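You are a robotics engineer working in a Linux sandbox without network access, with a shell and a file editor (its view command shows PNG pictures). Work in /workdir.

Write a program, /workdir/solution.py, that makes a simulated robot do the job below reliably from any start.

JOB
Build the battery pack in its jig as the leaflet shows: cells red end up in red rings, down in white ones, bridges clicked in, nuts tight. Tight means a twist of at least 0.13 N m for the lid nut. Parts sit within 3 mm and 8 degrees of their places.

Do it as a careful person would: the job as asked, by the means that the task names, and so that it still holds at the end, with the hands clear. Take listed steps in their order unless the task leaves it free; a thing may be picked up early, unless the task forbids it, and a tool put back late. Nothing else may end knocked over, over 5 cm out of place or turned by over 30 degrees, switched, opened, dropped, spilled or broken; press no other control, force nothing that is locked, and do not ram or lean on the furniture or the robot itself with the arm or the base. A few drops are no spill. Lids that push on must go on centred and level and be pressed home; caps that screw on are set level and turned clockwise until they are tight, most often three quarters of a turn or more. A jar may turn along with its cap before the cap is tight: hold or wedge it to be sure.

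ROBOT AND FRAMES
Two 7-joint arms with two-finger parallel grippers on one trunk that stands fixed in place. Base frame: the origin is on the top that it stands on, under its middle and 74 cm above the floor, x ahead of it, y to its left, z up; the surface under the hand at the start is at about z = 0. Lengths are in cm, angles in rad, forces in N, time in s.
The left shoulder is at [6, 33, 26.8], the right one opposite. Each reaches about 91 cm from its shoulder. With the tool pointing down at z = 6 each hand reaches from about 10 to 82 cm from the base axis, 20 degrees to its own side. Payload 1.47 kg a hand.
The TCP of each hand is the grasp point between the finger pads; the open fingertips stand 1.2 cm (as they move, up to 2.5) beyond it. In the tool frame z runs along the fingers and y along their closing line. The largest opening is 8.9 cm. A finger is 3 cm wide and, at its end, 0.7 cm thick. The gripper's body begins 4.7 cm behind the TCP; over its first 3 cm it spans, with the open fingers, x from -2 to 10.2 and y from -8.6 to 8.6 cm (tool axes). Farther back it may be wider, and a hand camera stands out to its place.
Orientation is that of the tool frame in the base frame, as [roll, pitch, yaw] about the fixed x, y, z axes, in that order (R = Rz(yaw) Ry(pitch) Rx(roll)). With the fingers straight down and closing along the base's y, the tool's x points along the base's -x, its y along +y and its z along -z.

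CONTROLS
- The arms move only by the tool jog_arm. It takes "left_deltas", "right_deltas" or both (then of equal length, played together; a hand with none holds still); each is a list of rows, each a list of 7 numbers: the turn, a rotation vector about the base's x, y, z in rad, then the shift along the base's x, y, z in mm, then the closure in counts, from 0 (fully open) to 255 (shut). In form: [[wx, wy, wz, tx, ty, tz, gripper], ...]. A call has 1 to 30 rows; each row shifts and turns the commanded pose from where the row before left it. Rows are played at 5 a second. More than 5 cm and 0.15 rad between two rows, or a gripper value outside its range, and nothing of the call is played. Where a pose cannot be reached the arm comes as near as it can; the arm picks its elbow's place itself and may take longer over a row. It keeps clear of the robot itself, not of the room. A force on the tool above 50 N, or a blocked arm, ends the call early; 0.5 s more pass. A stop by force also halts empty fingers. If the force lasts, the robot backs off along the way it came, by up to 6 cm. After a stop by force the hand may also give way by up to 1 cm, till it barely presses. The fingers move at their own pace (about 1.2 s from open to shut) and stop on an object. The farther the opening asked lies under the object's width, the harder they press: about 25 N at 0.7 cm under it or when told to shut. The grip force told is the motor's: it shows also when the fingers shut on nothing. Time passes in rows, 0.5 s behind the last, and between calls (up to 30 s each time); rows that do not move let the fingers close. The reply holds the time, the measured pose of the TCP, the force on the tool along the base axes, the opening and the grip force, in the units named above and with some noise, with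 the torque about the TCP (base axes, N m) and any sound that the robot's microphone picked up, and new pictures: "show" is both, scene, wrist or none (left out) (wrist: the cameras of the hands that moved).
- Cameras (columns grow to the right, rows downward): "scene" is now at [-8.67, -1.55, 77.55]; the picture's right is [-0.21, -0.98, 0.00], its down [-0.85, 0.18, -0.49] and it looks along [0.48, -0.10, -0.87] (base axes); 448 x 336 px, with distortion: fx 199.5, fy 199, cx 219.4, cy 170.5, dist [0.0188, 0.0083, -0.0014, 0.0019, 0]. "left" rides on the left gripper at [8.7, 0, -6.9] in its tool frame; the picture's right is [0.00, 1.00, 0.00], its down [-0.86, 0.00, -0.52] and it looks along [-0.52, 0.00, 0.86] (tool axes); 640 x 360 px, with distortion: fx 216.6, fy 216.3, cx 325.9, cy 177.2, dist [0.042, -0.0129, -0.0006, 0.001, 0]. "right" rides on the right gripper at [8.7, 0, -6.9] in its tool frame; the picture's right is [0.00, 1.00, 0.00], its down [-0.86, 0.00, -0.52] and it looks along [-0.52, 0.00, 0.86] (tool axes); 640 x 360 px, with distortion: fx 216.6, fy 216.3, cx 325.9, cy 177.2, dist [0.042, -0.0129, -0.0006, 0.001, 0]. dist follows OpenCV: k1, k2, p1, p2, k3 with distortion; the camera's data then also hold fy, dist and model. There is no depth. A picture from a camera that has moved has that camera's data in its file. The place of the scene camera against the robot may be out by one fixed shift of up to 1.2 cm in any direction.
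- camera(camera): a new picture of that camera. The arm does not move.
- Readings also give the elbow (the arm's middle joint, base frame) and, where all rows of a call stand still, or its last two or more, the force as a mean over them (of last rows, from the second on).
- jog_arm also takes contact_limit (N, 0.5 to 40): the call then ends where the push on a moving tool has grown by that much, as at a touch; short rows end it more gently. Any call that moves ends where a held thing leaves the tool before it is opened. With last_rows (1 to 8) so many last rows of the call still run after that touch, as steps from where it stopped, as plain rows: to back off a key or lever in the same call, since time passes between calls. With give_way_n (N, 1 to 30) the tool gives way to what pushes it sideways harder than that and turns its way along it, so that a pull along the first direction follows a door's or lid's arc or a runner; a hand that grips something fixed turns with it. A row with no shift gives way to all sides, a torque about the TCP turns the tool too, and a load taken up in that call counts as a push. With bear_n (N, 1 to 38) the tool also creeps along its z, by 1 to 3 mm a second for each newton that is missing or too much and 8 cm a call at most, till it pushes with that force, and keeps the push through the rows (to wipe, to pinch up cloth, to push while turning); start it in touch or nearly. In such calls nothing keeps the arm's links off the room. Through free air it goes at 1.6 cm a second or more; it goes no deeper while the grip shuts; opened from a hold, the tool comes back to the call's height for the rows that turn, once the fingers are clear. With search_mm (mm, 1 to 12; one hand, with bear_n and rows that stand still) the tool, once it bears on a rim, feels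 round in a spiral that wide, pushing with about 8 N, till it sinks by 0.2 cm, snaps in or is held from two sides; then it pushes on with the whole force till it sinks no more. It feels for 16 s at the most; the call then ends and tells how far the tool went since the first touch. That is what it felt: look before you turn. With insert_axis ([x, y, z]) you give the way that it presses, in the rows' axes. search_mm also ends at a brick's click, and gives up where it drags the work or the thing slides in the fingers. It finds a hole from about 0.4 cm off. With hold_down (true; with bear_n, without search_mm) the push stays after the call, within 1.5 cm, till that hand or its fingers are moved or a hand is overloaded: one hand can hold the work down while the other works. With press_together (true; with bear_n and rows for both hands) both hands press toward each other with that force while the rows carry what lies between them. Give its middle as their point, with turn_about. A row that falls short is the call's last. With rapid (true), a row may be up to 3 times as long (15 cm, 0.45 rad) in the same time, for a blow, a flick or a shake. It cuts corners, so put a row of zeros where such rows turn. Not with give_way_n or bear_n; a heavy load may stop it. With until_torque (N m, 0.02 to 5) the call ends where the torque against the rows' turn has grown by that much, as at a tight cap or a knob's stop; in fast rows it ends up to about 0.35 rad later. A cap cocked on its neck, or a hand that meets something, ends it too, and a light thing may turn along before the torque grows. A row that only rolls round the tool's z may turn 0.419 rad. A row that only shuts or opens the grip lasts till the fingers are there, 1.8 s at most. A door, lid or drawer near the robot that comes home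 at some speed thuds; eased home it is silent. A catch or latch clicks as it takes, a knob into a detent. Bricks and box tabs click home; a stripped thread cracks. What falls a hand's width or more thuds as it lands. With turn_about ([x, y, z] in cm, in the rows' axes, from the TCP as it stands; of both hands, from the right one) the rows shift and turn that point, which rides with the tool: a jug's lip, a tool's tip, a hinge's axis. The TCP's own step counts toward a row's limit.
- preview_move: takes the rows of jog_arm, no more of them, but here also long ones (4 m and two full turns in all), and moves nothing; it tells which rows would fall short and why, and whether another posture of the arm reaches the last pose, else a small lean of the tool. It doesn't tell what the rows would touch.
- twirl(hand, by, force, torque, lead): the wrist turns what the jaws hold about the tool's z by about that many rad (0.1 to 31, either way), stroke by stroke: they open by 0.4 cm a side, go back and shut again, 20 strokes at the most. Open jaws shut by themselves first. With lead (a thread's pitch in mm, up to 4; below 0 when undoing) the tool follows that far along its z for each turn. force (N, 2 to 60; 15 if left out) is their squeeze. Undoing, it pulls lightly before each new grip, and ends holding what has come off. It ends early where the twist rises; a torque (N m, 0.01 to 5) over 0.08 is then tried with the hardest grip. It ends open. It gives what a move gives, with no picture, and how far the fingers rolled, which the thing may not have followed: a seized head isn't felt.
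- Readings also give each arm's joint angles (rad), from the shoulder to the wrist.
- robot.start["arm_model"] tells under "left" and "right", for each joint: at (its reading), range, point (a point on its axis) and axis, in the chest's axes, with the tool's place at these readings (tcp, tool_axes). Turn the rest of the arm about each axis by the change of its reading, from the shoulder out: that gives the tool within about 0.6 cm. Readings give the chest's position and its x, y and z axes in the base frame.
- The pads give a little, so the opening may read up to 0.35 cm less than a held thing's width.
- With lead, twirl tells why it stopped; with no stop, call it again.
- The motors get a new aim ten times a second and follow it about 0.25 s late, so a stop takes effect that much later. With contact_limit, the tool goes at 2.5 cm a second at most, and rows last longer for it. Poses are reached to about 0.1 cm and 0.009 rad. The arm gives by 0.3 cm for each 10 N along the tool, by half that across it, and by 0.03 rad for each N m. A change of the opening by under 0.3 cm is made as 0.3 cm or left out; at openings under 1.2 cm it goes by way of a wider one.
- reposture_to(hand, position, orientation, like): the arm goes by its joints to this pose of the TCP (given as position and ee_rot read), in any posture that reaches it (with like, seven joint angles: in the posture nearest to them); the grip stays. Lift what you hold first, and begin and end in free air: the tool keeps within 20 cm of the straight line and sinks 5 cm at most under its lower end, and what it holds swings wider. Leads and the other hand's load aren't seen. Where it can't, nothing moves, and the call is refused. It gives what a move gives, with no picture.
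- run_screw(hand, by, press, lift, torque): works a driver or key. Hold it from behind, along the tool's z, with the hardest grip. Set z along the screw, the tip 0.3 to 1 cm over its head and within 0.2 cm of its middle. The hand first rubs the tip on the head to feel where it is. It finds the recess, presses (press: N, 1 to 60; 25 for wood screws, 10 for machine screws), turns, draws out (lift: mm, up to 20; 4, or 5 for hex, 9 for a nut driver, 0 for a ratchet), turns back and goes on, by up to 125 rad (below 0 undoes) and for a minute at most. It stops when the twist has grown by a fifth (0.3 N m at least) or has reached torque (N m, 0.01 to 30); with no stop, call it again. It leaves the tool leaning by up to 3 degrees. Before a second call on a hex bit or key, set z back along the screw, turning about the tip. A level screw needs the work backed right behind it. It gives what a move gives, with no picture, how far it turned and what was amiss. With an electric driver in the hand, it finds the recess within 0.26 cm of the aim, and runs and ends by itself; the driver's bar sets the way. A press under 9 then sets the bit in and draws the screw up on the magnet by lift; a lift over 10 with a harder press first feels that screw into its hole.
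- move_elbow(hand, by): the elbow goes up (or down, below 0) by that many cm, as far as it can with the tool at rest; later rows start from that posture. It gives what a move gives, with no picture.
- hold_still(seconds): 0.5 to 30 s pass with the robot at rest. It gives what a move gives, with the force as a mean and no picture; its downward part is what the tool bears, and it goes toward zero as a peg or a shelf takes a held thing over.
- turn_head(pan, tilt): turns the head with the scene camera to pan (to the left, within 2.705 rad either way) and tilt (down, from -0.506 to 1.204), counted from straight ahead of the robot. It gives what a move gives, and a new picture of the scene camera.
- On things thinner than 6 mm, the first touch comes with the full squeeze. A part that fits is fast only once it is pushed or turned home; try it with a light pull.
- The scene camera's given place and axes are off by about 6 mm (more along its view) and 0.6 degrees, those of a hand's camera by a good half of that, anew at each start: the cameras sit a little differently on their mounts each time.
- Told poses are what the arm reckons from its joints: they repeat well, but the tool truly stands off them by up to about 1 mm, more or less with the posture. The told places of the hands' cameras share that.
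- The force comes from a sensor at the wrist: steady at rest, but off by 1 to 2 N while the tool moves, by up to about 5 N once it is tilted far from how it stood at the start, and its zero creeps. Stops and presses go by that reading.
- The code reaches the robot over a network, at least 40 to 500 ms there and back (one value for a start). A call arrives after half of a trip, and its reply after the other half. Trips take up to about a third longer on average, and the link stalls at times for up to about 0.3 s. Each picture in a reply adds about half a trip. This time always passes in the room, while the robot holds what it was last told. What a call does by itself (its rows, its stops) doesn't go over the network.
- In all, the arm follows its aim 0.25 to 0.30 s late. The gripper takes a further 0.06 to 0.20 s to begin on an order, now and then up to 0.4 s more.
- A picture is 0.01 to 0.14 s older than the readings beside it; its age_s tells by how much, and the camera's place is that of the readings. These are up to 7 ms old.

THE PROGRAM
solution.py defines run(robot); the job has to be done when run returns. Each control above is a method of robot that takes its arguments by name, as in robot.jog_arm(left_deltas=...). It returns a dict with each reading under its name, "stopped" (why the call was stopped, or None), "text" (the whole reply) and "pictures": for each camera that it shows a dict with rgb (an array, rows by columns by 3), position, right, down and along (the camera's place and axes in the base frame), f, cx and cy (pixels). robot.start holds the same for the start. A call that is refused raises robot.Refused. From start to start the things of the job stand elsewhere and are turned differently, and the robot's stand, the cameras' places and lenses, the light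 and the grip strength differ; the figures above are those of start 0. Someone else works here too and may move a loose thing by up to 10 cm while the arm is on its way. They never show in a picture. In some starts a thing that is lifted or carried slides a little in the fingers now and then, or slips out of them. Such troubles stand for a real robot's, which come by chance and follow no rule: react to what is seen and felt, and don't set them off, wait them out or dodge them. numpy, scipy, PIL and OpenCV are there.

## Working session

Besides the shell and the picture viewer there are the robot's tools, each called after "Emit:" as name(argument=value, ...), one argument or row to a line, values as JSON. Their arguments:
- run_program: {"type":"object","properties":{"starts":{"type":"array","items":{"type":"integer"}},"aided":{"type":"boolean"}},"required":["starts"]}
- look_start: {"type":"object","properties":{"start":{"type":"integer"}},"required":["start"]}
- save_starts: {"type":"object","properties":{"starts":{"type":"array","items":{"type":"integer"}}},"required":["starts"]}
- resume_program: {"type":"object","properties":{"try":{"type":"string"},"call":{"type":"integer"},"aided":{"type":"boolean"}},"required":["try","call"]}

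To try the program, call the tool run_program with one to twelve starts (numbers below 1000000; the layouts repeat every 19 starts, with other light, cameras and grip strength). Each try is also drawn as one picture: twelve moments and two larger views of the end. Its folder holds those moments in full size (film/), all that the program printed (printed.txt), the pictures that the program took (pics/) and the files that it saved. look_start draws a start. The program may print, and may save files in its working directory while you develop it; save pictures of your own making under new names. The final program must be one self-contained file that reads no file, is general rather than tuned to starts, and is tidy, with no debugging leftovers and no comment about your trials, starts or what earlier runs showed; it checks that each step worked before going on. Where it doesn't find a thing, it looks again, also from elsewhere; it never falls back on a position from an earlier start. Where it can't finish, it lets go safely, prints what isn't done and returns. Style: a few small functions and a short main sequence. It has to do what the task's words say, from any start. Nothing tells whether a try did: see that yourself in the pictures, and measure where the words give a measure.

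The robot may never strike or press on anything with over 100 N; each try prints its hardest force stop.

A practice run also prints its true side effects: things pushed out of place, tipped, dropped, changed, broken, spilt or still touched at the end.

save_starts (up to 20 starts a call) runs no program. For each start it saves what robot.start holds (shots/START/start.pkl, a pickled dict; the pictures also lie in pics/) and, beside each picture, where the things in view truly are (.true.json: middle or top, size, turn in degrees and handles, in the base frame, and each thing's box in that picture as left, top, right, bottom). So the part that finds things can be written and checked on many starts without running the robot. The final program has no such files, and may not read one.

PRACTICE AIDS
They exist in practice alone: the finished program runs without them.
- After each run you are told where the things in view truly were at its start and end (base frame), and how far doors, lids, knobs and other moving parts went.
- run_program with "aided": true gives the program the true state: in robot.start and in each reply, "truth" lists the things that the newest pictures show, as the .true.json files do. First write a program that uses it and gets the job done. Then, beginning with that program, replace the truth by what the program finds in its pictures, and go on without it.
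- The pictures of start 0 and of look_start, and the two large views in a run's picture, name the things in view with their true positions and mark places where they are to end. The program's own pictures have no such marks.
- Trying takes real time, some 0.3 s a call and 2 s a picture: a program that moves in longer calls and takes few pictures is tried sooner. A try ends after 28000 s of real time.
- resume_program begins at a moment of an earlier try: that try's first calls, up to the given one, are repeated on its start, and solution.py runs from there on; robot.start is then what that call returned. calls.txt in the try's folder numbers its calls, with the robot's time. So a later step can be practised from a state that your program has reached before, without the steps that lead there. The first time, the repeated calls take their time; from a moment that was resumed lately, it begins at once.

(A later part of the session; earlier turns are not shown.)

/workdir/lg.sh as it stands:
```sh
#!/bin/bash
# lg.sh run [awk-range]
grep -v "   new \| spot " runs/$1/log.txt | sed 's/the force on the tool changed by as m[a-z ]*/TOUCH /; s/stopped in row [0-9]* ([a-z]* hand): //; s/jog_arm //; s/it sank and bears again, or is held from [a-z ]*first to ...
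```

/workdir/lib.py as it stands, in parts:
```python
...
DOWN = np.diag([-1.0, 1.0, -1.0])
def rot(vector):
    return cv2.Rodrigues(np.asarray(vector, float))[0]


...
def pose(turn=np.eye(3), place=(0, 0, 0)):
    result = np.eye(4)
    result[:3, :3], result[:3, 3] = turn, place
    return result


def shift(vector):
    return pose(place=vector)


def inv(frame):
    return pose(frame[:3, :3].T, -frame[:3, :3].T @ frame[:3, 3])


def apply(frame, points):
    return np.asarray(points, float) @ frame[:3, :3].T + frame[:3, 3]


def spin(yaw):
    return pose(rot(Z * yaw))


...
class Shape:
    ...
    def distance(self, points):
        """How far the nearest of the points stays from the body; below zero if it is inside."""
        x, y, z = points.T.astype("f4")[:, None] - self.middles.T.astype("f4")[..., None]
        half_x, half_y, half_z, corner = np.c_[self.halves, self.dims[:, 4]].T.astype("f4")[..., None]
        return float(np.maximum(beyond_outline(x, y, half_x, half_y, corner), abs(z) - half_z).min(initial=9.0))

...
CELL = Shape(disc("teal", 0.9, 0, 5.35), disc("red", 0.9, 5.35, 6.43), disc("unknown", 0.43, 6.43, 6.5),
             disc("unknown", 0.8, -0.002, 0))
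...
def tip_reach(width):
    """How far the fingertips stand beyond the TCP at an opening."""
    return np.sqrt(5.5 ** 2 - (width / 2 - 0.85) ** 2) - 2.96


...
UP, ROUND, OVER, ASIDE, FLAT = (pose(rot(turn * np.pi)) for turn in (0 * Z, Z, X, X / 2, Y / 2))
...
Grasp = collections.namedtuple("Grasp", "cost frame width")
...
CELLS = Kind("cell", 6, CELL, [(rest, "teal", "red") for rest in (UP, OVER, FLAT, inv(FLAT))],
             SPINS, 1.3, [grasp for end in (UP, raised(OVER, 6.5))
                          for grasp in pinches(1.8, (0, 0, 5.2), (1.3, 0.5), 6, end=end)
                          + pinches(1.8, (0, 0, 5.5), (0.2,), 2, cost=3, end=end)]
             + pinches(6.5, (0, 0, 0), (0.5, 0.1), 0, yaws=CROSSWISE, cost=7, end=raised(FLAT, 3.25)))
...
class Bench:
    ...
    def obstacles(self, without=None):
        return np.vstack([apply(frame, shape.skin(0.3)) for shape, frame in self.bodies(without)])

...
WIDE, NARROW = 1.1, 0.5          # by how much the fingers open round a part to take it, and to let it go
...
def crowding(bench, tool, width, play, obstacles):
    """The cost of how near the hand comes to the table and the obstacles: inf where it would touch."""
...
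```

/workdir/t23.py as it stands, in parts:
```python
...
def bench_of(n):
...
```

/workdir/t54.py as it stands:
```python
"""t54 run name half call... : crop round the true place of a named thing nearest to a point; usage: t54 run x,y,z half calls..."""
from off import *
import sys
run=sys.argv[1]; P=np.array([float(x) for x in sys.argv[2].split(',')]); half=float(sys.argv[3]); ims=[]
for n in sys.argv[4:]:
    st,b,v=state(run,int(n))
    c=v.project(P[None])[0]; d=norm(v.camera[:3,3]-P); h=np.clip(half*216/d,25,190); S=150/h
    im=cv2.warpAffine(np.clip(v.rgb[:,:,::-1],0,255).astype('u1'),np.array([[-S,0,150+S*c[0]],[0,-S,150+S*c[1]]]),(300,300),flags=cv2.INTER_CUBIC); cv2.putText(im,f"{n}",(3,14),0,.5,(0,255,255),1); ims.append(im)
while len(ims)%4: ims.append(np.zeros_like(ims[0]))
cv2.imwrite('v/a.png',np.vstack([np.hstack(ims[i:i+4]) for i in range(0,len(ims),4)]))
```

Emit:
run_program(
  starts=[153,156,159,162,163,170,1065,1069,1070,1072,1076,1078],
  aided=true,
)

```text
start 153: the program ran to its end; ended at 893 s after 246 calls; force stops 0; side effects: none; picture: runs/023_start153/film.png
truly, at the start (base frame, cm): pack cell middle [22.2, 15.3, 4.1], turned 105.0 degrees; pack cell middle [27.3, 7.5, 4.1], turned -90.0 degrees; pack cell middle [27.3, 3.0, 4.1], turned -90.0 degrees; pack cell middle [32.8, 12.0, 4.1], turned -90.0 degrees; pack cell middle [32.8, 7.5, 4.1], turned -90.0 degrees; pack cell middle [32.8, 3.0, 4.1], turned -90.0 degrees; upper cell holder middle [43.7, 16.8, 2.1], turned -175.0 degrees; protection board middle [34.3, -26.5, 2.9], turned -90.0 degrees; pack lid middle [42.1, -33.9, 1.5], turned -96.0 degrees; contact bridge middle [23.5, -17.4, 1.5], turned 42.0 degrees; contact bridge middle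 [7.4, -14.4, 0.7], turned -129.0 degrees; contact bridge middle [29.1, -35.0, 1.5], turned -28.0 degrees; lid nut middle [42.9, -6.2, 1.5], turned 158.0 degrees; lid nut middle [44.2, -15.9, 1.5], turned 116.0 degrees; lower cell holder middle [33.5, -9.5, 6.1], turned -90.0 degrees; battery pack leaflet middle [60.4, -14.7, 13.3], turned -87.0 degrees
truly, at the end (base frame, cm): pack cell middle [35.3, -9.6, 4.5], turned 74.0 degrees; pack cell middle [31.8, -7.0, 4.5], turned -90.0 degrees; pack cell middle [35.3, -12.2, 4.5], turned -90.0 degrees; pack cell middle [35.3, -7.0, 4.5], turned -105.0 degrees; pack cell middle [31.8, -12.2, 4.4], turned -106.0 degrees; pack cell middle [31.8, -9.6, 4.4], turned -90.0 degrees; upper cell holder middle [33.6, -9.6, 8.0], turned -90.0 degrees; protection board middle [33.6, -9.6, 10.3], turned -90.0 degrees; pack lid middle [33.6, -9.6, 10.1], turned -90.0 degrees; contact bridge middle [33.6, -12.2, 8.4], turned 90.0 degrees; contact bridge middle [33.6, -9.6, 8.4], turned -89.0 degrees; contact bridge middle [33.6, -7.0, 8.4], turned 90.0 degrees; lid nut middle [33.5, -14.8, 11.5], turned 52.0 degrees; lid nut middle [33.5, -4.4, 11.5], turned -72.0 degrees; red work t-shirt middle [32.7, -56.2, 4.4], its own corners (two of the hem, then the upper outer ends) [[23.3, -57.0, 0.3], [33.7, -54.4, 0.2], [24.6, -68.7, 1.2], [25.9, -50.3, 0.1]], the middle of its top edge [43.6, -59.4, 0.4], 12% lying open
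Trying again: the arm fell short of a pose.
The pack is built.
real 1804 built 14

start 156: the program ran to its end; ended at 1158 s after 296 calls; force stops 0; side effects: none; picture: runs/023_start156/film.png
truly, at the start (base frame, cm): pack cell middle [21.8, 30.5, 4.1], turned -81.0 degrees; pack cell middle [22.3, 22.5, 4.1], turned -90.0 degrees; pack cell middle [22.3, 18.0, 4.1], turned -90.0 degrees; pack cell middle [27.8, 27.0, 4.1], turned -90.0 degrees; pack cell middle [27.8, 22.5, 4.1], turned -90.0 degrees; pack cell middle [27.8, 18.0, 4.1], turned -90.0 degrees; upper cell holder middle [35.7, 23.5, 2.1], turned -90.0 degrees; protection board middle [29.3, -11.5, 2.9], turned -90.0 degrees; pack lid middle [36.5, -11.5, 1.5], turned -90.0 degrees; contact bridge middle [16.0, -4.0, 1.2], turned -139.0 degrees; contact bridge middle [19.6, 2.9, 1.5], turned 178.0 degrees; contact bridge middle [15.7, -19.3, 1.2], turned 122.0 degrees; lid nut middle [34.9, 8.4, 1.5], turned 149.0 degrees; lid nut middle [34.8, -0.7, 1.5], turned 75.0 degrees; battery pack leaflet middle [57.3, 3.8, 13.3], turned -88.0 degrees; lower cell holder middle [28.5, 5.5, 6.1], turned -90.0 degrees
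truly, at the end (base frame, cm): pack cell middle [30.3, 5.5, 4.5], turned -156.0 degrees; pack cell middle [26.8, 3.0, 4.4], turned -2.0 degrees; pack cell middle [30.3, 2.9, 4.4], turned -121.0 degrees; pack cell middle [30.3, 8.1, 4.5], turned -104.0 degrees; upper cell holder middle [28.5, 5.5, 8.0], turned -90.0 degrees; protection board middle [28.5, 5.5, 10.3], turned -90.0 degrees; pack lid middle [28.5, 5.5, 10.1], turned -90.0 degrees; contact bridge middle [28.5, 2.9, 8.4], turned -90.0 degrees; lid nut middle [28.5, 0.3, 11.5], turned 23.0 degrees; lid nut middle [28.5, 10.7, 11.5], turned -113.0 degrees; red work t-shirt middle [27.7, -41.2, 4.4], its own corners (two of the hem, then the upper outer ends) [[18.3, -42.0, 0.3], [28.7, -39.4, 0.2], [19.6, -53.7, 1.2], [20.9, -35.3, 0.1]], the middle of its top edge [38.6, -44.4, 0.4], 12% lying open; yellow bench cloth middle [48.8, 74.5, 2.4], its own corners [[55.2, 77.3, 0.2], [55.7, 68.5, 2.1], [42.9, 67.1, 1.4], [55.3, 85.6, 0.1]], 17% lying open
The pack is built.
real 2322 built 14

start 159: the program ran to its end; ended at 823 s after 235 calls; force stops 0; side effects: none; picture: runs/023_start159/film.png
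truly, at the start (base frame, cm): pack cell middle [22.6, 33.2, 4.1], turned 140.0 degrees; pack cell middle [27.3, 22.5, 4.1], turned -90.0 degrees; pack cell middle [27.3, 18.0, 4.1], turned -90.0 degrees; pack cell middle [32.8, 27.0, 4.1], turned -90.0 degrees; pack cell middle [32.8, 22.5, 4.1], turned -90.0 degrees; pack cell middle [32.8, 18.0, 4.1], turned -90.0 degrees; upper cell holder middle [40.5, 31.5, 2.1], turned -111.0 degrees; protection board middle [34.3, -11.5, 2.9], turned -90.0 degrees; pack lid middle [43.9, -8.8, 1.5], turned -101.0 degrees; contact bridge middle [25.5, -12.0, 1.5], turned 25.0 degrees; contact bridge middle [21.8, -20.8, 1.2], turned 55.0 degrees; contact bridge middle [16.0, 6.6, 0.7], turned 27.0 degrees; lid nut middle [47.2, 2.8, 0.7], turned 179.0 degrees; lid nut middle [41.7, 2.9, 1.5], turned -90.0 degrees; battery pack leaflet middle [60.0, 6.1, 13.3], turned -89.0 degrees; lower cell holder middle [33.5, 5.5, 6.1], turned -90.0 degrees
truly, at the end (base frame, cm): pack cell middle [35.3, 5.5, 4.5], turned 51.0 degrees; pack cell middle [31.8, 2.9, 4.4], turned -105.0 degrees; pack cell middle [35.3, 8.1, 4.5], turned -104.0 degrees; pack cell middle [35.3, 2.9, 4.4], turned -119.0 degrees; upper cell holder middle [33.5, 5.5, 8.0], turned -90.0 degrees; protection board middle [33.5, 5.5, 10.3], turned -90.0 degrees; pack lid middle [33.5, 5.4, 10.1], turned -90.0 degrees; contact bridge middle [33.5, 8.1, 8.4], turned 90.0 degrees; contact bridge middle [33.5, 5.5, 8.4], turned 90.0 degrees; lid nut middle [33.5, 0.3, 11.5], turned 47.0 degrees; lid nut middle [33.5, 10.7, 11.5], turned 90.0 degrees; red work t-shirt middle [32.7, -41.2, 4.4], its own corners (two of the hem, then the upper outer ends) [[23.4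, -42.0, 0.3], [33.7, -39.4, 0.2], [24.6, -53.7, 1.2], [25.9, -35.3, 0.1]], the middle of its top edge [43.6, -44.3, 0.4], 12% lying open
The pack is built.
real 1695 built 14

start 162: the program ran to its end; ended at 1093 s after 309 calls; force stops 0; side effects: none; picture: runs/023_start162/film.png
truly, at the start (base frame, cm): pack cell middle [21.1, 23.9, 4.1], turned -75.0 degrees; pack cell middle [22.3, 12.5, 4.1], turned -90.0 degrees; pack cell middle [22.3, 8.0, 4.1], turned -90.0 degrees; pack cell middle [27.8, 17.0, 4.1], turned -90.0 degrees; pack cell middle [27.8, 12.5, 4.1], turned -90.0 degrees; pack cell middle [27.8, 8.0, 4.1], turned -90.0 degrees; upper cell holder middle [38.1, 23.0, 2.1], turned 166.0 degrees; protection board middle [28.0, -23.8, 2.9], turned 69.0 degrees; pack lid middle [37.7, -23.5, 1.5], turned -76.0 degrees; contact bridge middle [17.5, -26.5, 1.3], turned 109.0 degrees; contact bridge middle [6.9, -20.1, 0.7], turned -80.0 degrees; contact bridge middle [19.8, -5.2, 1.5], turned -103.0 degrees; lid nut middle [36.7, -1.9, 1.5], turned -90.0 degrees; lid nut middle [36.7, -7.1, 1.5], turned -90.0 degrees; battery pack leaflet middle [55.5, -5.1, 13.3], turned -90.0 degrees; lower cell holder middle [28.5, -4.5, 6.1], turned -90.0 degrees
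truly, at the end (base frame, cm): pack cell middle [30.3, -4.5, 4.4], turned -137.0 degrees; pack cell middle [26.8, -7.1, 4.5], turned -93.0 degrees; pack cell middle [30.3, -1.9, 4.4], turned -88.0 degrees; pack cell middle [30.3, -7.1, 4.4], turned -92.0 degrees; upper cell holder middle [28.6, -4.5, 7.9], turned 90.0 degrees; protection board middle [28.6, -4.5, 10.3], turned -90.0 degrees; pack lid middle [28.6, -4.5, 10.1], turned -90.0 degrees; contact bridge middle [28.6, -7.1, 8.4], turned 90.0 degrees; contact bridge middle [28.6, -4.5, 8.4], turned -90.0 degrees; contact bridge middle [28.6, -1.9, 8.4], turned -90.0 degrees; lid nut middle [28.5, -9.7, 11.5], turned 150.0 degrees; lid nut middle [28.5, 0.7, 11.5], turned -51.0 degrees; red work t-shirt middle [27.7, -51.2, 4.4], its own corners (two of the hem, then the upper outer ends) [[18.3, -52.0, 0.3], [28.7, -49.4, 0.2], [19.6, -63.7, 1.2], [20.9, -45.3, 0.1]], the middle of its top edge [38.6, -54.4, 0.4], 12% lying open; yellow bench cloth middle [48.8, 64.5, 2.4], its own corners [[55.2, 67.3, 0.2], [55.7, 58.5, 2.1], [42.9, 57.1, 1.4], [55.3, 75.6, 0.1]], 17% lying open
Trying again: stopped in row 8 (left hand): the held thing left the tool.
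Trying again: stopped in row 5 (left hand): the held thing left the tool.
The pack is built.
real 2223 built 14

start 163: the program ran to its end; ended at 943 s after 196 calls; force stops 0; side effects: none; picture: runs/023_start163/film.png
truly, at the start (base frame, cm): pack cell middle [12.0, 20.2, 3.3], turned -12.0 degrees; pack cell middle [27.3, 17.5, 4.1], turned -90.0 degrees; pack cell middle [27.3, 13.0, 4.1], turned -90.0 degrees; pack cell middle [32.8, 22.0, 4.1], turned -90.0 degrees; pack cell middle [32.8, 17.5, 4.1], turned -90.0 degrees; pack cell middle [32.8, 13.0, 4.1], turned -90.0 degrees; upper cell holder middle [42.4, 22.7, 2.1], turned 80.0 degrees; protection board middle [34.3, -16.5, 2.9], turned -90.0 degrees; pack lid middle [41.5, -16.5, 1.5], turned -90.0 degrees; contact bridge middle [19.3, -20.1, 0.9], turned 106.0 degrees; contact bridge middle [24.1, -15.2, 1.5], turned 72.0 degrees; contact bridge middle [26.1, 2.7, 1.5], turned 170.0 degrees; lid nut middle [42.0, 7.3, 1.5], turned -93.0 degrees; lid nut middle [39.2, -7.1, 1.5], turned 99.0 degrees; battery pack leaflet middle [62.7, 0.2, 13.3], turned -89.0 degrees; lower cell holder middle [33.5, 0.5, 6.1], turned -90.0 degrees
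truly, at the end (base frame, cm): pack cell middle [35.3, 0.5, 4.5], turned -23.0 degrees; pack cell middle [31.8, -2.1, 4.5], turned -106.0 degrees; pack cell middle [31.8, 0.5, 4.5], turned -90.0 degrees; pack cell middle [35.2, 3.1, 4.5], turned -132.0 degrees; pack cell middle [31.7, 3.0, 4.5], turned -105.0 degrees; pack cell middle [29.8, 17.3, 1.7], turned -158.0 degrees; upper cell holder middle [42.4, 22.7, 2.1], turned 80.0 degrees; protection board middle [34.3, -16.5, 2.9], turned -90.0 degrees; pack lid middle [41.5, -16.5, 1.5], turned -90.0 degrees; contact bridge middle [19.3, -20.1, 0.9], turned 106.0 degrees; contact bridge middle [24.1, -15.2, 1.5], turned 72.0 degrees; contact bridge middle [26.1, 2.7, 1.5], turned 170.0 degrees; lid nut middle [42.0, 7.3, 1.5], turned -93.0 degrees; lid nut middle [39.2, -7.1, 1.5], turned 99.0 degrees; red work t-shirt middle [32.7, -46.2, 4.4], its own corners (two of the hem, then the upper outer ends) [[23.3, -47.0, 0.3], [33.7, -44.4, 0.2], [24.6, -58.7, 1.2], [25.9, -40.3, 0.1]], the middle of its top edge [43.6, -49.4, 0.4], 12% lying open
Trying again: stopped in row 5 (left hand): the held thing left the tool.
Trying again: there is no way to take the cell.
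Trying again: there is no way to take the cell.
Trying again: there is no way to take the cell.
Trying again: there is no way to take the cell.
Trying again: there is no way to take the cell.
Trying again: there is no way to take the cell.
Trying again: there is no way to take the cell.
Trying again: there is no way to take the cell.
Trying again: there is no way to take the cell.
Trying again: there is no way to take the cell.
Trying again: there is no way to take the cell.
Trying again: there is no way to take the cell.
Trying again: there is no way to take the cell.
Trying again: there is no way to take the cell.
Stopped because the cell could not be fitted. Not done: upper holder, lid, board, cell, bridge, nut, tightening the nuts.
real 1507 built 5

start 170: the program ran to its end; ended at 963 s after 270 calls; force stops 0; side effects: none; picture: runs/023_start170/film.png
truly, at the start (base frame, cm): pack cell middle [26.3, 30.3, 4.1], turned 65.0 degrees; pack cell middle [27.3, 17.5, 4.1], turned -90.0 degrees; pack cell middle [27.3, 13.0, 4.1], turned -90.0 degrees; pack cell middle [32.8, 22.0, 4.1], turned -90.0 degrees; pack cell middle [32.8, 17.5, 4.1], turned -90.0 degrees; pack cell middle [32.8, 13.0, 4.1], turned -90.0 degrees; upper cell holder middle [42.1, 15.4, 2.1], turned 127.0 degrees; protection board middle [34.3, -16.5, 2.9], turned -90.0 degrees; pack lid middle [41.5, -16.5, 1.5], turned -90.0 degrees; contact bridge middle [14.5, -14.0, 0.7], turned -29.0 degrees; contact bridge middle [20.0, -0.5, 0.7], turned -179.0 degrees; contact bridge middle [21.8, -23.9, 1.2], turned -68.0 degrees; lid nut middle [43.0, 2.7, 1.5], turned 86.0 degrees; lid nut middle [42.9, -5.3, 1.5], turned -56.0 degrees; battery pack leaflet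 middle [60.2, 3.8, 13.3], turned -91.0 degrees; lower cell holder middle [33.5, 0.5, 6.1], turned -90.0 degrees
truly, at the end (base frame, cm): pack cell middle [35.3, 0.5, 4.4], turned -10.0 degrees; pack cell middle [31.8, -2.1, 4.5], turned -105.0 degrees; pack cell middle [35.2, 3.1, 4.4], turned -120.0 degrees; pack cell middle [35.3, -2.0, 4.4], turned -107.0 degrees; upper cell holder middle [33.6, 0.5, 7.9], turned 90.0 degrees; protection board middle [33.5, 0.6, 10.3], turned -90.0 degrees; pack lid middle [33.6, 0.5, 10.1], turned -90.0 degrees; contact bridge middle [33.6, -2.1, 8.4], turned -90.0 degrees; lid nut middle [33.5, 5.7, 11.5], turned 131.0 degrees; lid nut middle [33.5, -4.7, 11.5], turned -169.0 degrees; red work t-shirt middle [32.7, -46.2, 4.4], its own corners (two of the hem, then the upper outer ends) [[23.3, -47.0, 0.3], [33.7, -44.4, 0.2], [24.6, -58.7, 1.2], [25.9, -40.3, 0.1]], the middle of its top edge [43.6, -49.4, 0.4], 12% lying open
Trying again: the lid is not in the hand as it was.
The pack is built.
real 1922 built 14

start 1065: the program ran to its end; ended at 1847 s after 372 calls; force stops 0; side effects: none; picture: runs/023_start1065/film.png
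truly, at the start (base frame, cm): pack cell middle [22.2, 15.3, 4.1], turned 105.0 degrees; pack cell middle [27.3, 7.5, 4.1], turned -90.0 degrees; pack cell middle [27.3, 3.0, 4.1], turned -90.0 degrees; pack cell middle [32.8, 12.0, 4.1], turned -90.0 degrees; pack cell middle [32.8, 7.5, 4.1], turned -90.0 degrees; pack cell middle [32.8, 3.0, 4.1], turned -90.0 degrees; upper cell holder middle [43.7, 16.8, 2.1], turned -175.0 degrees; protection board middle [34.3, -26.5, 2.9], turned -90.0 degrees; pack lid middle [42.1, -33.9, 1.5], turned -96.0 degrees; contact bridge middle [23.5, -17.4, 1.5], turned 42.0 degrees; contact bridge middle [7.5, -14.4, 0.7], turned -129.0 degrees; contact bridge middle [29.1, -35.0, 1.5], turned -28.0 degrees; lid nut middle [42.9, -6.2, 1.5], turned 158.0 degrees; lid nut middle [44.2, -15.9, 1.5], turned 116.0 degrees; battery pack leaflet middle [60.4, -14.7, 13.3], turned -87.0 degrees; lower cell holder middle [33.5, -9.5, 6.1], turned -90.0 degrees
truly, at the end (base frame, cm): pack cell middle [35.3, -9.5, 4.5], turned 74.0 degrees; pack cell middle [31.7, -12.1, 4.5], turned -90.0 degrees; pack cell middle [35.3, -6.9, 4.5], turned -91.0 degrees; pack cell middle [35.2, -12.1, 4.5], turned -109.0 degrees; pack cell middle [31.8, -6.9, 4.5], turned -105.0 degrees; pack cell middle [31.8, -9.5, 4.5], turned -75.0 degrees; upper cell holder middle [43.7, 16.8, 2.1], turned -175.0 degrees; protection board middle [34.3, -26.5, 2.9], turned -90.0 degrees; pack lid middle [42.1, -33.9, 1.5], turned -96.0 degrees; contact bridge middle [23.5, -17.4, 1.5], turned 42.0 degrees; contact bridge middle [7.5, -14.4, 0.7], turned -129.0 degrees; contact bridge middle [29.1, -35.0, 1.5], turned -28.0 degrees; lid nut middle [42.9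, -6.2, 1.5], turned 158.0 degrees; lid nut middle [44.2, -15.9, 1.5], turned 116.0 degrees; red work t-shirt middle [32.7, -56.2, 4.4], its own corners (two of the hem, then the upper outer ends) [[23.4, -57.0, 0.3], [33.7, -54.4, 0.2], [24.6, -68.7, 1.2], [25.9, -50.3, 0.1]], the middle of its top edge [43.6, -59.3, 0.4], 12% lying open
Trying again: the held thing left the tool.
Trying again: no cell was found.
Trying again: no cell was found.
Trying again: no cell was found.
Trying again: no cell was found.
Trying again: no cell was found.
Trying again: no cell was found.
Trying again: no cell was found.
Trying again: no cell was found.
Trying again: no cell was found.
Trying again: no cell was found.
Trying again: no cell was found.
Trying again: no cell was found.
Trying again: no cell was found.
Stopped because the cell could not be fitted. Not done: upper holder, lid, board, cell, bridge, nut, tightening the nuts.
real 2810 built 5

start 1069: the program ran to its end; ended at 1617 s after 444 calls; force stops 0; side effects: none; picture: runs/023_start1069/film.png
truly, at the start (base frame, cm): pack cell middle [24.0, 11.6, 4.1], turned -124.0 degrees; pack cell middle [27.3, 7.5, 4.1], turned -90.0 degrees; pack cell middle [27.3, 3.0, 4.1], turned -90.0 degrees; pack cell middle [32.8, 12.0, 4.1], turned -90.0 degrees; pack cell middle [32.8, 7.5, 4.1], turned -90.0 degrees; pack cell middle [32.8, 3.0, 4.1], turned -90.0 degrees; upper cell holder middle [37.6, 20.7, 2.0], turned 150.0 degrees; protection board middle [34.3, -26.5, 2.9], turned -90.0 degrees; pack lid middle [43.2, -25.6, 1.5], turned -63.0 degrees; contact bridge middle [24.4, -16.9, 1.5], turned -84.0 degrees; contact bridge middle [25.9, -21.6, 1.5], turned -100.0 degrees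; contact bridge middle [24.5, -10.6, 1.5], turned 74.0 degrees; lid nut middle [43.8, -5.1, 1.5], turned 162.0 degrees; lid nut middle [42.3, -14.7, 1.5], turned 101.0 degrees; lower cell holder middle [33.5, -9.5, 6.1], turned -90.0 degrees; battery pack leaflet middle [61.7, 0.6, 13.3], turned -88.0 degrees
truly, at the end (base frame, cm): pack cell middle [35.3, -9.5, 4.4], turned -140.0 degrees; pack cell middle [35.3, -6.9, 4.4], turned -91.0 degrees; pack cell middle [31.8, -12.1, 4.5], turned -106.0 degrees; pack cell middle [35.3, -12.1, 4.4], turned -103.0 degrees; upper cell holder middle [33.6, -9.5, 7.9], turned 90.0 degrees; protection board middle [33.6, -9.5, 10.3], turned -90.0 degrees; pack lid middle [33.6, -9.5, 10.1], turned -90.0 degrees; lid nut middle [33.5, -14.7, 11.5], turned -7.0 degrees; lid nut middle [33.5, -4.3, 11.5], turned -147.0 degrees; red work t-shirt middle [32.7, -56.2, 4.4], its own corners (two of the hem, then the upper outer ends) [[23.4, -57.0, 0.3], [33.7, -54.4, 0.2], [24.6, -68.7, 1.2], [25.9, -50.3, 0.1]], the middle of its top edge [43.6, -59.3, 0.4], 12% lying open
Trying again: the held thing left the tool.
Trying again: the held thing left the tool.
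Trying again: the bridge is not where it was.
Trying again: the held thing left the tool.
Trying again: the held thing left the tool.
Trying again: the held thing left the tool.
The pack is built.
real 2871 built 14

start 1070: the program ran to its end; ended at 1297 s after 372 calls; force stops 0; side effects: none; picture: runs/023_start1070/film.png
truly, at the start (base frame, cm): pack cell middle [20.5, 12.4, 3.3], turned 21.0 degrees; pack cell middle [27.3, 7.5, 4.1], turned -90.0 degrees; pack cell middle [27.3, 3.0, 4.1], turned -90.0 degrees; pack cell middle [32.8, 12.0, 4.1], turned -90.0 degrees; pack cell middle [32.8, 7.5, 4.1], turned -90.0 degrees; pack cell middle [32.8, 3.0, 4.1], turned -90.0 degrees; upper cell holder middle [44.4, 6.0, 2.1], turned 91.0 degrees; protection board middle [34.3, -26.5, 2.9], turned -90.0 degrees; pack lid middle [42.2, -35.4, 1.4], turned 89.0 degrees; contact bridge middle [15.3, -19.1, 0.7], turned 71.0 degrees; contact bridge middle [23.8, -15.5, 1.5], turned 1.0 degrees; contact bridge middle [24.3, -9.6, 1.5], turned 72.0 degrees; lid nut middle [42.1, -13.8, 1.5], turned 63.0 degrees; lid nut middle [40.2, -21.2, 1.5], turned -162.0 degrees; battery pack leaflet middle [60.8, -17.6, 13.3], turned -91.0 degrees; lower cell holder middle [33.5, -9.5, 6.1], turned -90.0 degrees
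truly, at the end (base frame, cm): pack cell middle [31.8, -12.1, 4.4], turned -88.0 degrees; pack cell middle [35.3, -12.1, 4.4], turned -87.0 degrees; upper cell holder middle [33.6, -9.5, 7.9], turned 90.0 degrees; protection board middle [33.6, -9.4, 10.3], turned -90.0 degrees; pack lid middle [33.6, -9.5, 10.1], turned -90.0 degrees; contact bridge middle [33.6, -12.1, 8.4], turned 90.0 degrees; contact bridge middle [33.6, -9.5, 8.4], turned 90.0 degrees; contact bridge middle [33.6, -6.9, 8.4], turned 90.0 degrees; lid nut middle [33.5, -14.7, 11.5], turned -90.0 degrees; lid nut middle [33.5, -4.3, 11.5], turned 0.0 degrees; red work t-shirt middle [32.7, -56.2, 4.4], its own corners (two of the hem, then the upper outer ends) [[23.4, -57.0, 0.3], [33.7, -54.4, 0.2], [24.6, -68.7, 1.2], [25.9, -50.3, 0.1]], the middle of its top edge [43.6, -59.3, 0.4], 12% lying open; battery pack leaflet middle [60.8, -17.6, 13.3], turned -91.0 degrees
Trying again: the held thing left the tool.
Trying again: the held thing left the tool.
Trying again: stopped in row 14 (left hand): the force on the tool changed by as much as was asked.
Trying again: the held thing left the tool.
Trying again: the held thing left the tool.
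Trying again: stopped in row 8 (right hand): the held thing left the tool.
Trying again: the held thing left the tool.
Trying again: the held thing left the tool.
The pack is built.
real 2333 built 14

start 1072: the program ran to its end; ended at 1268 s after 342 calls; force stops 0; side effects: none; picture: runs/023_start1072/film.png
truly, at the start (base frame, cm): pack cell middle [19.0, 9.5, 4.1], turned -30.0 degrees; pack cell middle [22.3, 2.5, 4.1], turned -90.0 degrees; pack cell middle [22.3, -2.0, 4.1], turned -90.0 degrees; pack cell middle [27.8, 7.0, 4.1], turned -90.0 degrees; pack cell middle [27.8, 2.5, 4.1], turned -90.0 degrees; pack cell middle [27.8, -2.0, 4.1], turned -90.0 degrees; upper cell holder middle [35.0, 13.8, 2.1], turned -165.0 degrees; protection board middle [29.3, -31.5, 2.9], turned -90.0 degrees; pack lid middle [38.7, -38.5, 1.5], turned 75.0 degrees; contact bridge middle [17.1, -18.6, 1.5], turned 14.0 degrees; contact bridge middle [20.1, -42.2, 1.5], turned -14.0 degrees; contact bridge middle [21.0, -29.7, 1.5], turned 83.0 degrees; lid nut middle [34.5, -9.0, 1.5], turned -169.0 degrees; lid nut middle [35.1, -15.3, 1.5], turned 140.0 degrees; battery pack leaflet middle [55.0, -7.0, 13.3], turned -86.0 degrees; lower cell holder middle [28.5, -14.5, 6.1], turned -90.0 degrees
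truly, at the end (base frame, cm): pack cell middle [26.8, -17.2, 4.4], turned -106.0 degrees; pack cell middle [30.3, -17.1, 4.4], turned -100.0 degrees; pack cell middle [26.8, -12.0, 4.5], turned -107.0 degrees; pack cell middle [30.3, -12.0, 4.5], turned -92.0 degrees; upper cell holder middle [28.6, -14.5, 8.0], turned -90.0 degrees; protection board middle [28.6, -14.5, 10.3], turned -90.0 degrees; pack lid middle [28.6, -14.6, 10.1], turned -90.0 degrees; contact bridge middle [28.6, -14.5, 8.4], turned 90.0 degrees; contact bridge middle [28.6, -17.1, 8.4], turned 90.0 degrees; contact bridge middle [28.6, -11.9, 8.4], turned 90.0 degrees; lid nut middle [28.5, -19.7, 11.5], turned 90.0 degrees; lid nut middle [28.5, -9.3, 11.5], turned -69.0 degrees; red work t-shirt middle [27.7, -61.2, 4.4], its own corners (two of the hem, then the upper outer ends) [[18.4, -62.0, 0.3], [28.7, -59.4, 0.2], [19.6, -73.7, 1.2], [20.9, -55.3, 0.1]], the middle of its top edge [38.6, -64.4, 0.4], 12% lying open
Trying again: the held thing left the tool.
Trying again: the bridge did not go into its place.
Trying again: the held thing left the tool.
The pack is built.
real 2480 built 14

start 1076: the program ran to its end; ended at 1719 s after 438 calls; force stops 0; side effects: none; picture: runs/023_start1076/film.png
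truly, at the start (base frame, cm): pack cell middle [22.0, 18.2, 4.1], turned 107.0 degrees; pack cell middle [22.3, 7.5, 4.1], turned -90.0 degrees; pack cell middle [22.3, 3.0, 4.1], turned -90.0 degrees; pack cell middle [27.8, 12.0, 4.1], turned -90.0 degrees; pack cell middle [27.8, 7.5, 4.1], turned -90.0 degrees; pack cell middle [27.8, 3.0, 4.1], turned -90.0 degrees; upper cell holder middle [37.3, 9.2, 2.1], turned 115.0 degrees; protection board middle [29.3, -26.5, 2.9], turned -90.0 degrees; pack lid middle [38.3, -34.8, 1.5], turned 96.0 degrees; contact bridge middle [19.7, -36.9, 1.5], turned -138.0 degrees; contact bridge middle [19.8, -14.3, 1.5], turned 16.0 degrees; contact bridge middle [7.2, -7.5, 0.7], turned 27.0 degrees; lid nut middle [38.1, -19.6, 1.5], turned -75.0 degrees; lid nut middle [36.6, -25.7, 1.5], turned 165.0 degrees; battery pack leaflet middle [55.2, -21.1, 13.3], turned -88.0 degrees; lower cell holder middle [28.5, -9.5, 6.1], turned -90.0 degrees
truly, at the end (base frame, cm): pack cell middle [30.3, -9.4, 4.4], turned 80.0 degrees; pack cell middle [30.3, -12.0, 4.4], turned -64.0 degrees; pack cell middle [30.2, -6.8, 4.4], turned -102.0 degrees; upper cell holder middle [28.5, -9.4, 7.9], turned 90.0 degrees; protection board middle [28.6, -9.5, 10.3], turned -90.0 degrees; pack lid middle [28.6, -9.4, 10.1], turned -90.0 degrees; lid nut middle [28.5, -14.6, 11.5], turned -164.0 degrees; lid nut middle [28.5, -4.2, 11.5], turned -62.0 degrees; battery pack leaflet middle [55.2, -21.1, 13.3], turned -88.0 degrees; red work t-shirt middle [27.7, -56.2, 4.4], its own corners (two of the hem, then the upper outer ends) [[18.4, -57.0, 0.3], [28.7, -54.4, 0.2], [19.6, -68.7, 1.2], [20.9, -50.3, 0.1]], the middle of its top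 edge [38.6, -59.4, 0.4], 12% lying open; yellow bench cloth middle [48.8, 59.5, 2.4], its own corners [[55.2, 62.3, 0.2], [55.7, 53.5, 2.1], [42.9, 52.1, 1.4], [55.3, 70.6, 0.1]], 17% lying open
Trying again: the held thing left the tool.
Trying again: stopped in row 4 (left hand): the held thing left the tool.
Trying again: the held thing left the tool.
Trying again: the held thing left the tool.
Trying again: the held thing left the tool.
Trying again: the held thing left the tool.
Trying again: the fingers missed the nut.
Trying again: the fingers missed the nut.
Trying again: the held thing left the tool.
The pack is built.
real 2984 built 14

start 1078: the program ran to its end; ended at 2284 s after 553 calls; force stops 0; side effects: none; picture: runs/023_start1078/film.png
truly, at the start (base frame, cm): pack cell middle [23.4, 14.7, 4.1], turned -96.0 degrees; pack cell middle [27.3, 12.5, 4.1], turned -90.0 degrees; pack cell middle [27.3, 8.0, 4.1], turned -90.0 degrees; pack cell middle [32.8, 17.0, 4.1], turned -90.0 degrees; pack cell middle [32.8, 12.5, 4.1], turned -90.0 degrees; pack cell middle [32.8, 8.0, 4.1], turned -90.0 degrees; upper cell holder middle [39.6, 17.8, 2.1], turned 88.0 degrees; protection board middle [34.3, -21.5, 2.9], turned -90.0 degrees; pack lid middle [35.7, -32.6, 1.5], turned 180.0 degrees; contact bridge middle [26.8, -4.3, 1.5], turned -155.0 degrees; contact bridge middle [27.3, -19.7, 1.5], turned -90.0 degrees; contact bridge middle [28.4, -24.6, 1.5], turned -9.0 degrees; lid nut middle [44.6, -1.5, 1.5], turned -8.0 degrees; lid nut middle [41.7, -7.1, 1.5], turned -90.0 degrees; battery pack leaflet middle [59.9, -0.8, 13.3], turned -91.0 degrees; lower cell holder middle [33.5, -4.5, 6.1], turned -90.0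 degrees
truly, at the end (base frame, cm): pack cell middle [31.8, -7.1, 4.5], turned -95.0 degrees; pack cell middle [35.3, -2.0, 4.5], turned -93.0 degrees; pack cell middle [31.8, -2.0, 4.5], turned -106.0 degrees; pack cell middle [31.8, -4.5, 4.5], turned -89.0 degrees; upper cell holder middle [33.5, -4.5, 8.0], turned 90.0 degrees; protection board middle [33.6, -4.5, 10.3], turned -90.0 degrees; pack lid middle [31.7, -11.1, 7.0], turned -122.0 degrees; contact bridge middle [33.5, -4.5, 8.4], turned -90.0 degrees; contact bridge middle [33.5, -7.1, 8.4], turned 90.0 degrees; contact bridge middle [33.5, -1.9, 8.4], turned 90.0 degrees; lid nut middle [44.6, -1.5, 1.5], turned -8.0 degrees; lid nut middle [41.7, -7.1, 1.5], turned -90.0 degrees; red work t-shirt middle [32.7, -51.2, 4.4], its own corners (two of the hem, then the upper outer ends) [[23.4, -52.0, 0.3], [33.7, -49.4, 0.2], [24.6, -63.7, 1.2], [25.9, -45.3, 0.1]], the middle of its top edge [43.6, -54.3, 0.4], 12% lying open
Trying again: the held thing left the tool.
Trying again: the fingers missed the bridge.
Trying again: the held thing left the tool.
Trying again: the held thing left the tool.
Trying again: the held thing left the tool.
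Trying again: the lid is not where it was.
Trying again: the fingers missed the lid.
Trying again: the lid is not where it was.
Trying again: the fingers missed the lid.
Trying again: no lid was found.
Trying again: the fingers missed the lid.
Trying again: the lid is not where it was.
Trying again: no lid was found.
Trying again: no lid was found.
Trying again: no lid was found.
Trying again: no lid was found.
Trying again: no lid was found.
Trying again: no lid was found.
Stopped because the lid could not be fitted. Not done: lid, nut, tightening the nuts.
real 3461 built 11
```

```bash
cd /workdir; ./lg.sh 023_start1065 | grep -v "reposture\|recover\|line_up T\|travel T\|lead_in\|lower \|grip\|search$\|regain\|line_up" | awk '/CHAOS/&&!n{n=NR} {a[NR]=$0} END{for(i=n-3;i<n+26&&i<=NR;i++)print a[i]}' | cut -c1-150; echo; ./lg.sh 023_start1078 | grep -v "reposture\|recover\|line_up T\|travel T\|lead_in\|lower \|search$\|regain\|line_up\|SEATED\|plan None" | awk '/CHAOS drop lid/&&!n{n=NR} {a[NR]=$0} END{for(i=n;i<n+26&&i<=NR;i++)print a[i]}' | cut -c1-170
```

```text
 246.1 #77 SEATED True 0.84 0.86 cell [35.35 -9.53 4.45] t0 y-89.8 err [ 0.05 -0.03 -0.05] t0 y74.0
 246.1 #77 plan left cost 1.2 g0.0 w1.8 lean 0,0 yaw -61,-90 from [32.84 11.98 4.05]
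 249.8 #78 refresh True [0.06 0.02] [0.32, 0.21, 0.22, 0.84] cell [32.86 12.04 4.05] t180 y-0.1 err [ 0.06 0.04 -0.05] t180 y-90.0
 263.6 #84 CHAOS drop cell [ 35.38 -12.13 16.66]
 266.6 #86 attempt TROUBLE the held thing left the tool
 299.2 #95 SEATED False 0.56 0.36 cell [ 35.35 -12.13 4.45] t180 y-89.8 err [ 0.15 -0.03 -0.05] t180 y-109.0
 393.3 #111 attempt TROUBLE no cell was found
 429.6 #119 SEATED False 0.56 0.38 cell [ 35.35 -12.13 4.45] t180 y-89.8 err [ 0.15 -0.03 -0.05] t180 y-109.0
 529.6 #135 attempt TROUBLE no cell was found
 564.8 #143 SEATED False 0.55 0.4 cell [ 35.35 -12.13 4.45] t180 y-89.8 err [ 0.15 -0.03 -0.05] t180 y-109.0
 650.9 #159 attempt TROUBLE no cell was found
 686.6 #167 SEATED False 0.56 0.35 cell [ 35.35 -12.13 4.45] t180 y-89.8 err [ 0.15 -0.03 -0.05] t180 y-109.0
 780.6 #180 attempt TROUBLE no cell was found
 816.9 #188 SEATED False 0.58 0.38 cell [ 35.35 -12.13 4.45] t180 y-89.8 err [ 0.15 -0.03 -0.05] t180 y-109.0
 900.3 #201 attempt TROUBLE no cell was found
 933.5 #209 SEATED False 0.5 0.34 cell [ 35.35 -12.13 4.45] t180 y-89.8 err [ 0.15 -0.03 -0.05] t180 y-109.0
1014.6 #222 attempt TROUBLE no cell was found
1048.7 #230 SEATED False 0.57 0.37 cell [ 35.35 -12.13 4.45] t180 y-89.8 err [ 0.15 -0.03 -0.05] t180 y-109.0
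1134.3 #243 attempt TROUBLE no cell was found
1169.1 #251 SEATED False 0.54 0.35 cell [ 35.35 -12.13 4.45] t180 y-89.8 err [ 0.15 -0.03 -0.05] t180 y-109.0
1255.4 #264 attempt TROUBLE no cell was found
1290.0 #272 SEATED False 0.54 0.41 cell [ 35.35 -12.13 4.45] t180 y-89.8 err [ 0.15 -0.03 -0.05] t180 y-109.0
1374.7 #285 attempt TROUBLE no cell was found
1409.4 #293 SEATED False 0.53 0.34 cell [ 35.35 -12.13 4.45] t180 y-89.8 err [ 0.15 -0.03 -0.05] t180 y-109.0
1492.1 #306 attempt TROUBLE no cell was found
1525.6 #314 SEATED False 0.54 0.38 cell [ 35.35 -12.13 4.45] t180 y-89.8 err [ 0.15 -0.03 -0.05] t180 y-109.0
1606.6 #327 attempt TROUBLE no cell was found
1641.7 #335 SEATED False 0.53 0.38 cell [ 35.35 -12.13 4.45] t180 y-89.8 err [ 0.15 -0.03 -0.05] t180 y-109.0
1721.5 #348 attempt TROUBLE no cell was found

 858.4 #276 CHAOS drop lid [ 32.59 -13.25 14.49]
 861.6 #278 attempt TROUBLE the held thing left the tool
 895.9 #287 plan_handover right cost 9.8 g7.1 w5.6 lean 0,90 yaw 0,-0 from [38.03 20.9 1.5 ]
 908.9 #288 refresh TROUBLE the lid is not where it was
 908.9 #288 attempt TROUBLE the lid is not where it was
1012.1 #307 plan_handover right cost 11.1 g7.1 w5.6 lean 0,90 yaw 90,-0 from [24.71 19.14 1.5 ]
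1021.8 #308 refresh True [0.18 0. ] [0.34, 0.42, 0.27, 0.54] lid [24.54 19.2 1.5 ] t180 y90.2 err [-7.16 30.3 -5.5 ] t73 y-122.0
1034.3 #314 grip TROUBLE the fingers missed the lid
1034.3 #314 grip TROUBLE the fingers missed the lid
1034.3 #314 attempt TROUBLE the fingers missed the lid
1134.6 #332 plan_handover right cost 12.4 g7.1 w5.6 lean 0,90 yaw -90,180 from [24.72 19.13 1.5 ]
1152.3 #334 refresh TROUBLE the lid is not where it was
1152.3 #334 attempt TROUBLE the lid is not where it was
1262.3 #353 plan_handover right cost 12.5 g7.1 w5.6 lean 0,90 yaw -90,180 from [24.72 19.14 1.5 ]
1278.3 #355 refresh True [0.17 0. ] [0.33, 0.39, 0.3, 0.4] lid [24.56 19.14 1.5 ] t180 y90.2 err [-7.14 30.24 -5.5 ] t73 y-122.0
1289.8 #360 grip TROUBLE the fingers missed the lid
1289.8 #360 grip TROUBLE the fingers missed the lid
1289.8 #360 attempt TROUBLE the fingers missed the lid
1395.9 #379 attempt TROUBLE no lid was found
1496.4 #397 plan_handover left cost 12.9 g9.2 w5.6 lean 15,86 yaw -90,-9 from [24.73 19.12 1.5 ]
1517.7 #400 refresh True [0.06 0. ] [0.23, 0.36, 0.36, 0.42] lid [24.79 19.12 1.5 ] t180 y89.9 err [-6.91 30.22 -5.5 ] t73 y-122.0
1528.7 #404 grip TROUBLE the fingers missed the lid
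1528.7 #404 grip TROUBLE the fingers missed the lid
1528.7 #404 attempt TROUBLE the fingers missed the lid
1622.8 #422 plan_handover left cost 14.2 g7.6 w5.6 lean 54,82 yaw -72,-18 from [49.81 -2.02 4.57]
1639.4 #424 refresh TROUBLE the lid is not where it was
```

```bash
cd /workdir && OMP_NUM_THREADS=1 python3 t54.py 023_start1065 35.3,-12.1,6 7 $(ls runs/023_start1065/v{88,89,90,91,92,93,94,95}.pkl 2>/dev/null| sed 's/.*\/v//; s/.pkl//' | tail -4); cp v/a.png v/b1.png;  OMP_NUM_THREADS=1 python3 t54.py 023_start1078 31.7,-11.1,7 11 $(ls runs/023_start1078/v28[0-7].pkl 2>/dev/null| sed 's/.*\/v//; s/.pkl//' | head -4); cp v/a.png v/b2.png; ./lg.sh 023_start163 | grep -n "left the tool\|no way" | head -4 | cut -c1-150; OMP_NUM_THREADS=1 python3 t54.py 023_start163 29.8,17.3,1.7 7 $(ls runs/023_start163/v1[0-2]?.pkl | sed 's/.*\/v//; s/.pkl//' | head -4); cp v/a.png v/b3.png; python3 -c "
import cv2,numpy as np
cv2.imwrite('v/a.png',np.vstack([cv2.imread(f'v/b{i}.png') for i in (1,2,3)]))"
```

```text
37: 184.4 #53 left {} the held thing left the tool; the comman [32.94 12.1 19.99] F [ 0.1 0.4 -0.4] w 0.0
38: 184.4 #53 travel TROUBLE the held thing left the tool; the commanded pose is now the measured one
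39: 184.4 #53 line_up TROUBLE the held thing left the tool; the commanded pose is now the measured one
40: 184.4 #53 attempt TROUBLE the held thing left the tool; the commanded pose is now the measured one
```

View /workdir/v/a.png

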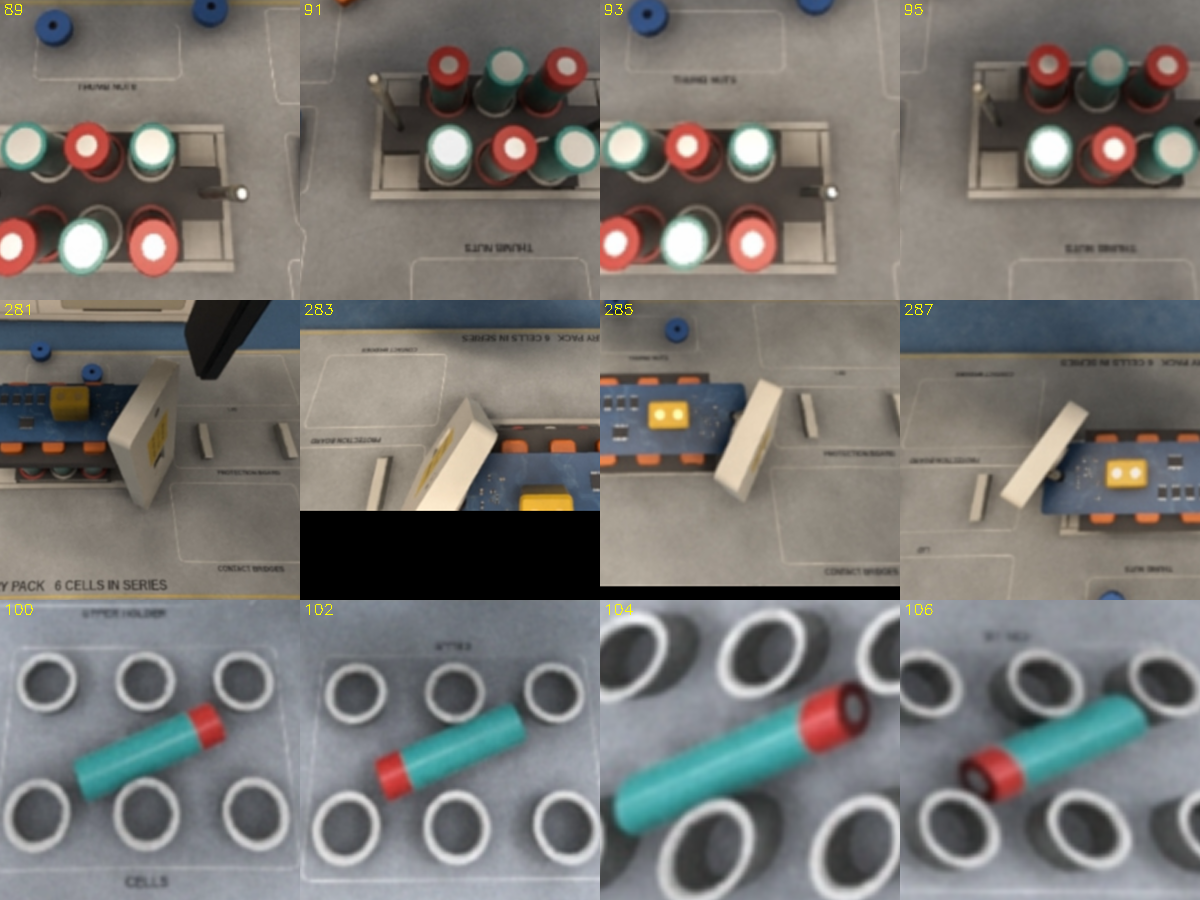

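```bash
cd /workdir && grep -n "GAZE\|EYE" src/[1-4]*.py; cat > t59.py <<'EOF'
"""cells lying among the cups"""
from t23 import *
def dense(places,tilts,depths):
    return [Grasp(0,shift([0,0,3.25+z])@FLAT@pose(DOWN@rot(Y*t))@shift([0,0,d-tip_reach(1.8)-1.5*abs(np.tan(t))*0]),1.8) for z in places for t in tilts for d in depths]
def corner(places,tilts,depths):
    # depth = how far the lowest corner of the pad goes beyond the axis
    return [Grasp(0,shift([0,0,3.25+z])@FLAT@shift([0,0,-d])@pose(DOWN@rot(Y*t))@shift([1.5*np.sign(t)*SG,0,-tip_reach(1.8)]),1.8) for z in places for t in tilts for d in depths]
SG=1
g=corner([0],[.7],[0])[0]; tips=apply(inv(FLAT)@shift([0,0,-3.25])@g.frame,[[1.5,0,tip_reach(1.8)],[-1.5,0,tip_reach(1.8)]])
if tips[:,2].min()<-.1: SG=-1
def case(i):
    rng=np.random.default_rng(i); b=bench_of(11); b.parts=[p for p in b.parts if p.kind is not CELLS]; ob=b.obstacles()
    while True:
        xy=apply(b.jig,(rng.uniform(-23,-11),rng.uniform(-7,0),0))[:2]; f=shift([*xy,.8])@spin(rng.random()*6.3)@CELLS.rests[2]
        if CELL.distance(apply(inv(f),ob))>-0.02: break
    if i==0: f=shift([29.8,17.3,1.7])@spin(np.radians(-68))@FLAT@shift(-CELL.middle)
    out=[]
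    for G,play in ((CELLS.grasps,WIDE),(CELLS.grasps,.6),(corner(np.arange(-3,3.1,.5),(-.8,.8),(.6,)),WIDE),(corner(np.arange(-3,3.1,.5),(-.8,.8),(.6,)),.6),(corner(np.arange(-3,3.1,.25),(-.8,-.4,.4,.8),(.6,.4)),.6)):
        n=0
        for g in G:
            for t in f@CELLS.turns@g.frame:
                if t[2,2]<-.6 and np.isfinite(crowding(b,t,g.width,play,ob)): n+=1; break
            if n>2: break
        out.append(n)
    return out
from multiprocessing import Pool
R=np.array(Pool(2).map(case,range(40),1)); print(R[0],(R>0).mean(0),(R>2).mean(0))
EOF
time OMP_NUM_THREADS=1 python3 t59.py
```

```text
src/40_arms.py:8:EYE, GAZE = np.array([8.7, 0, -6.9]), np.array([-0.24, 0, 0.97])    # the hand camera and its freest direction
[0 0 0 0 0] [0.65 0.65 0.25 0.3  0.6 ] [0.53 0.45 0.15 0.2  0.53]
real	0m30.083s
user	0m52.491s
sys	0m0.740s
```

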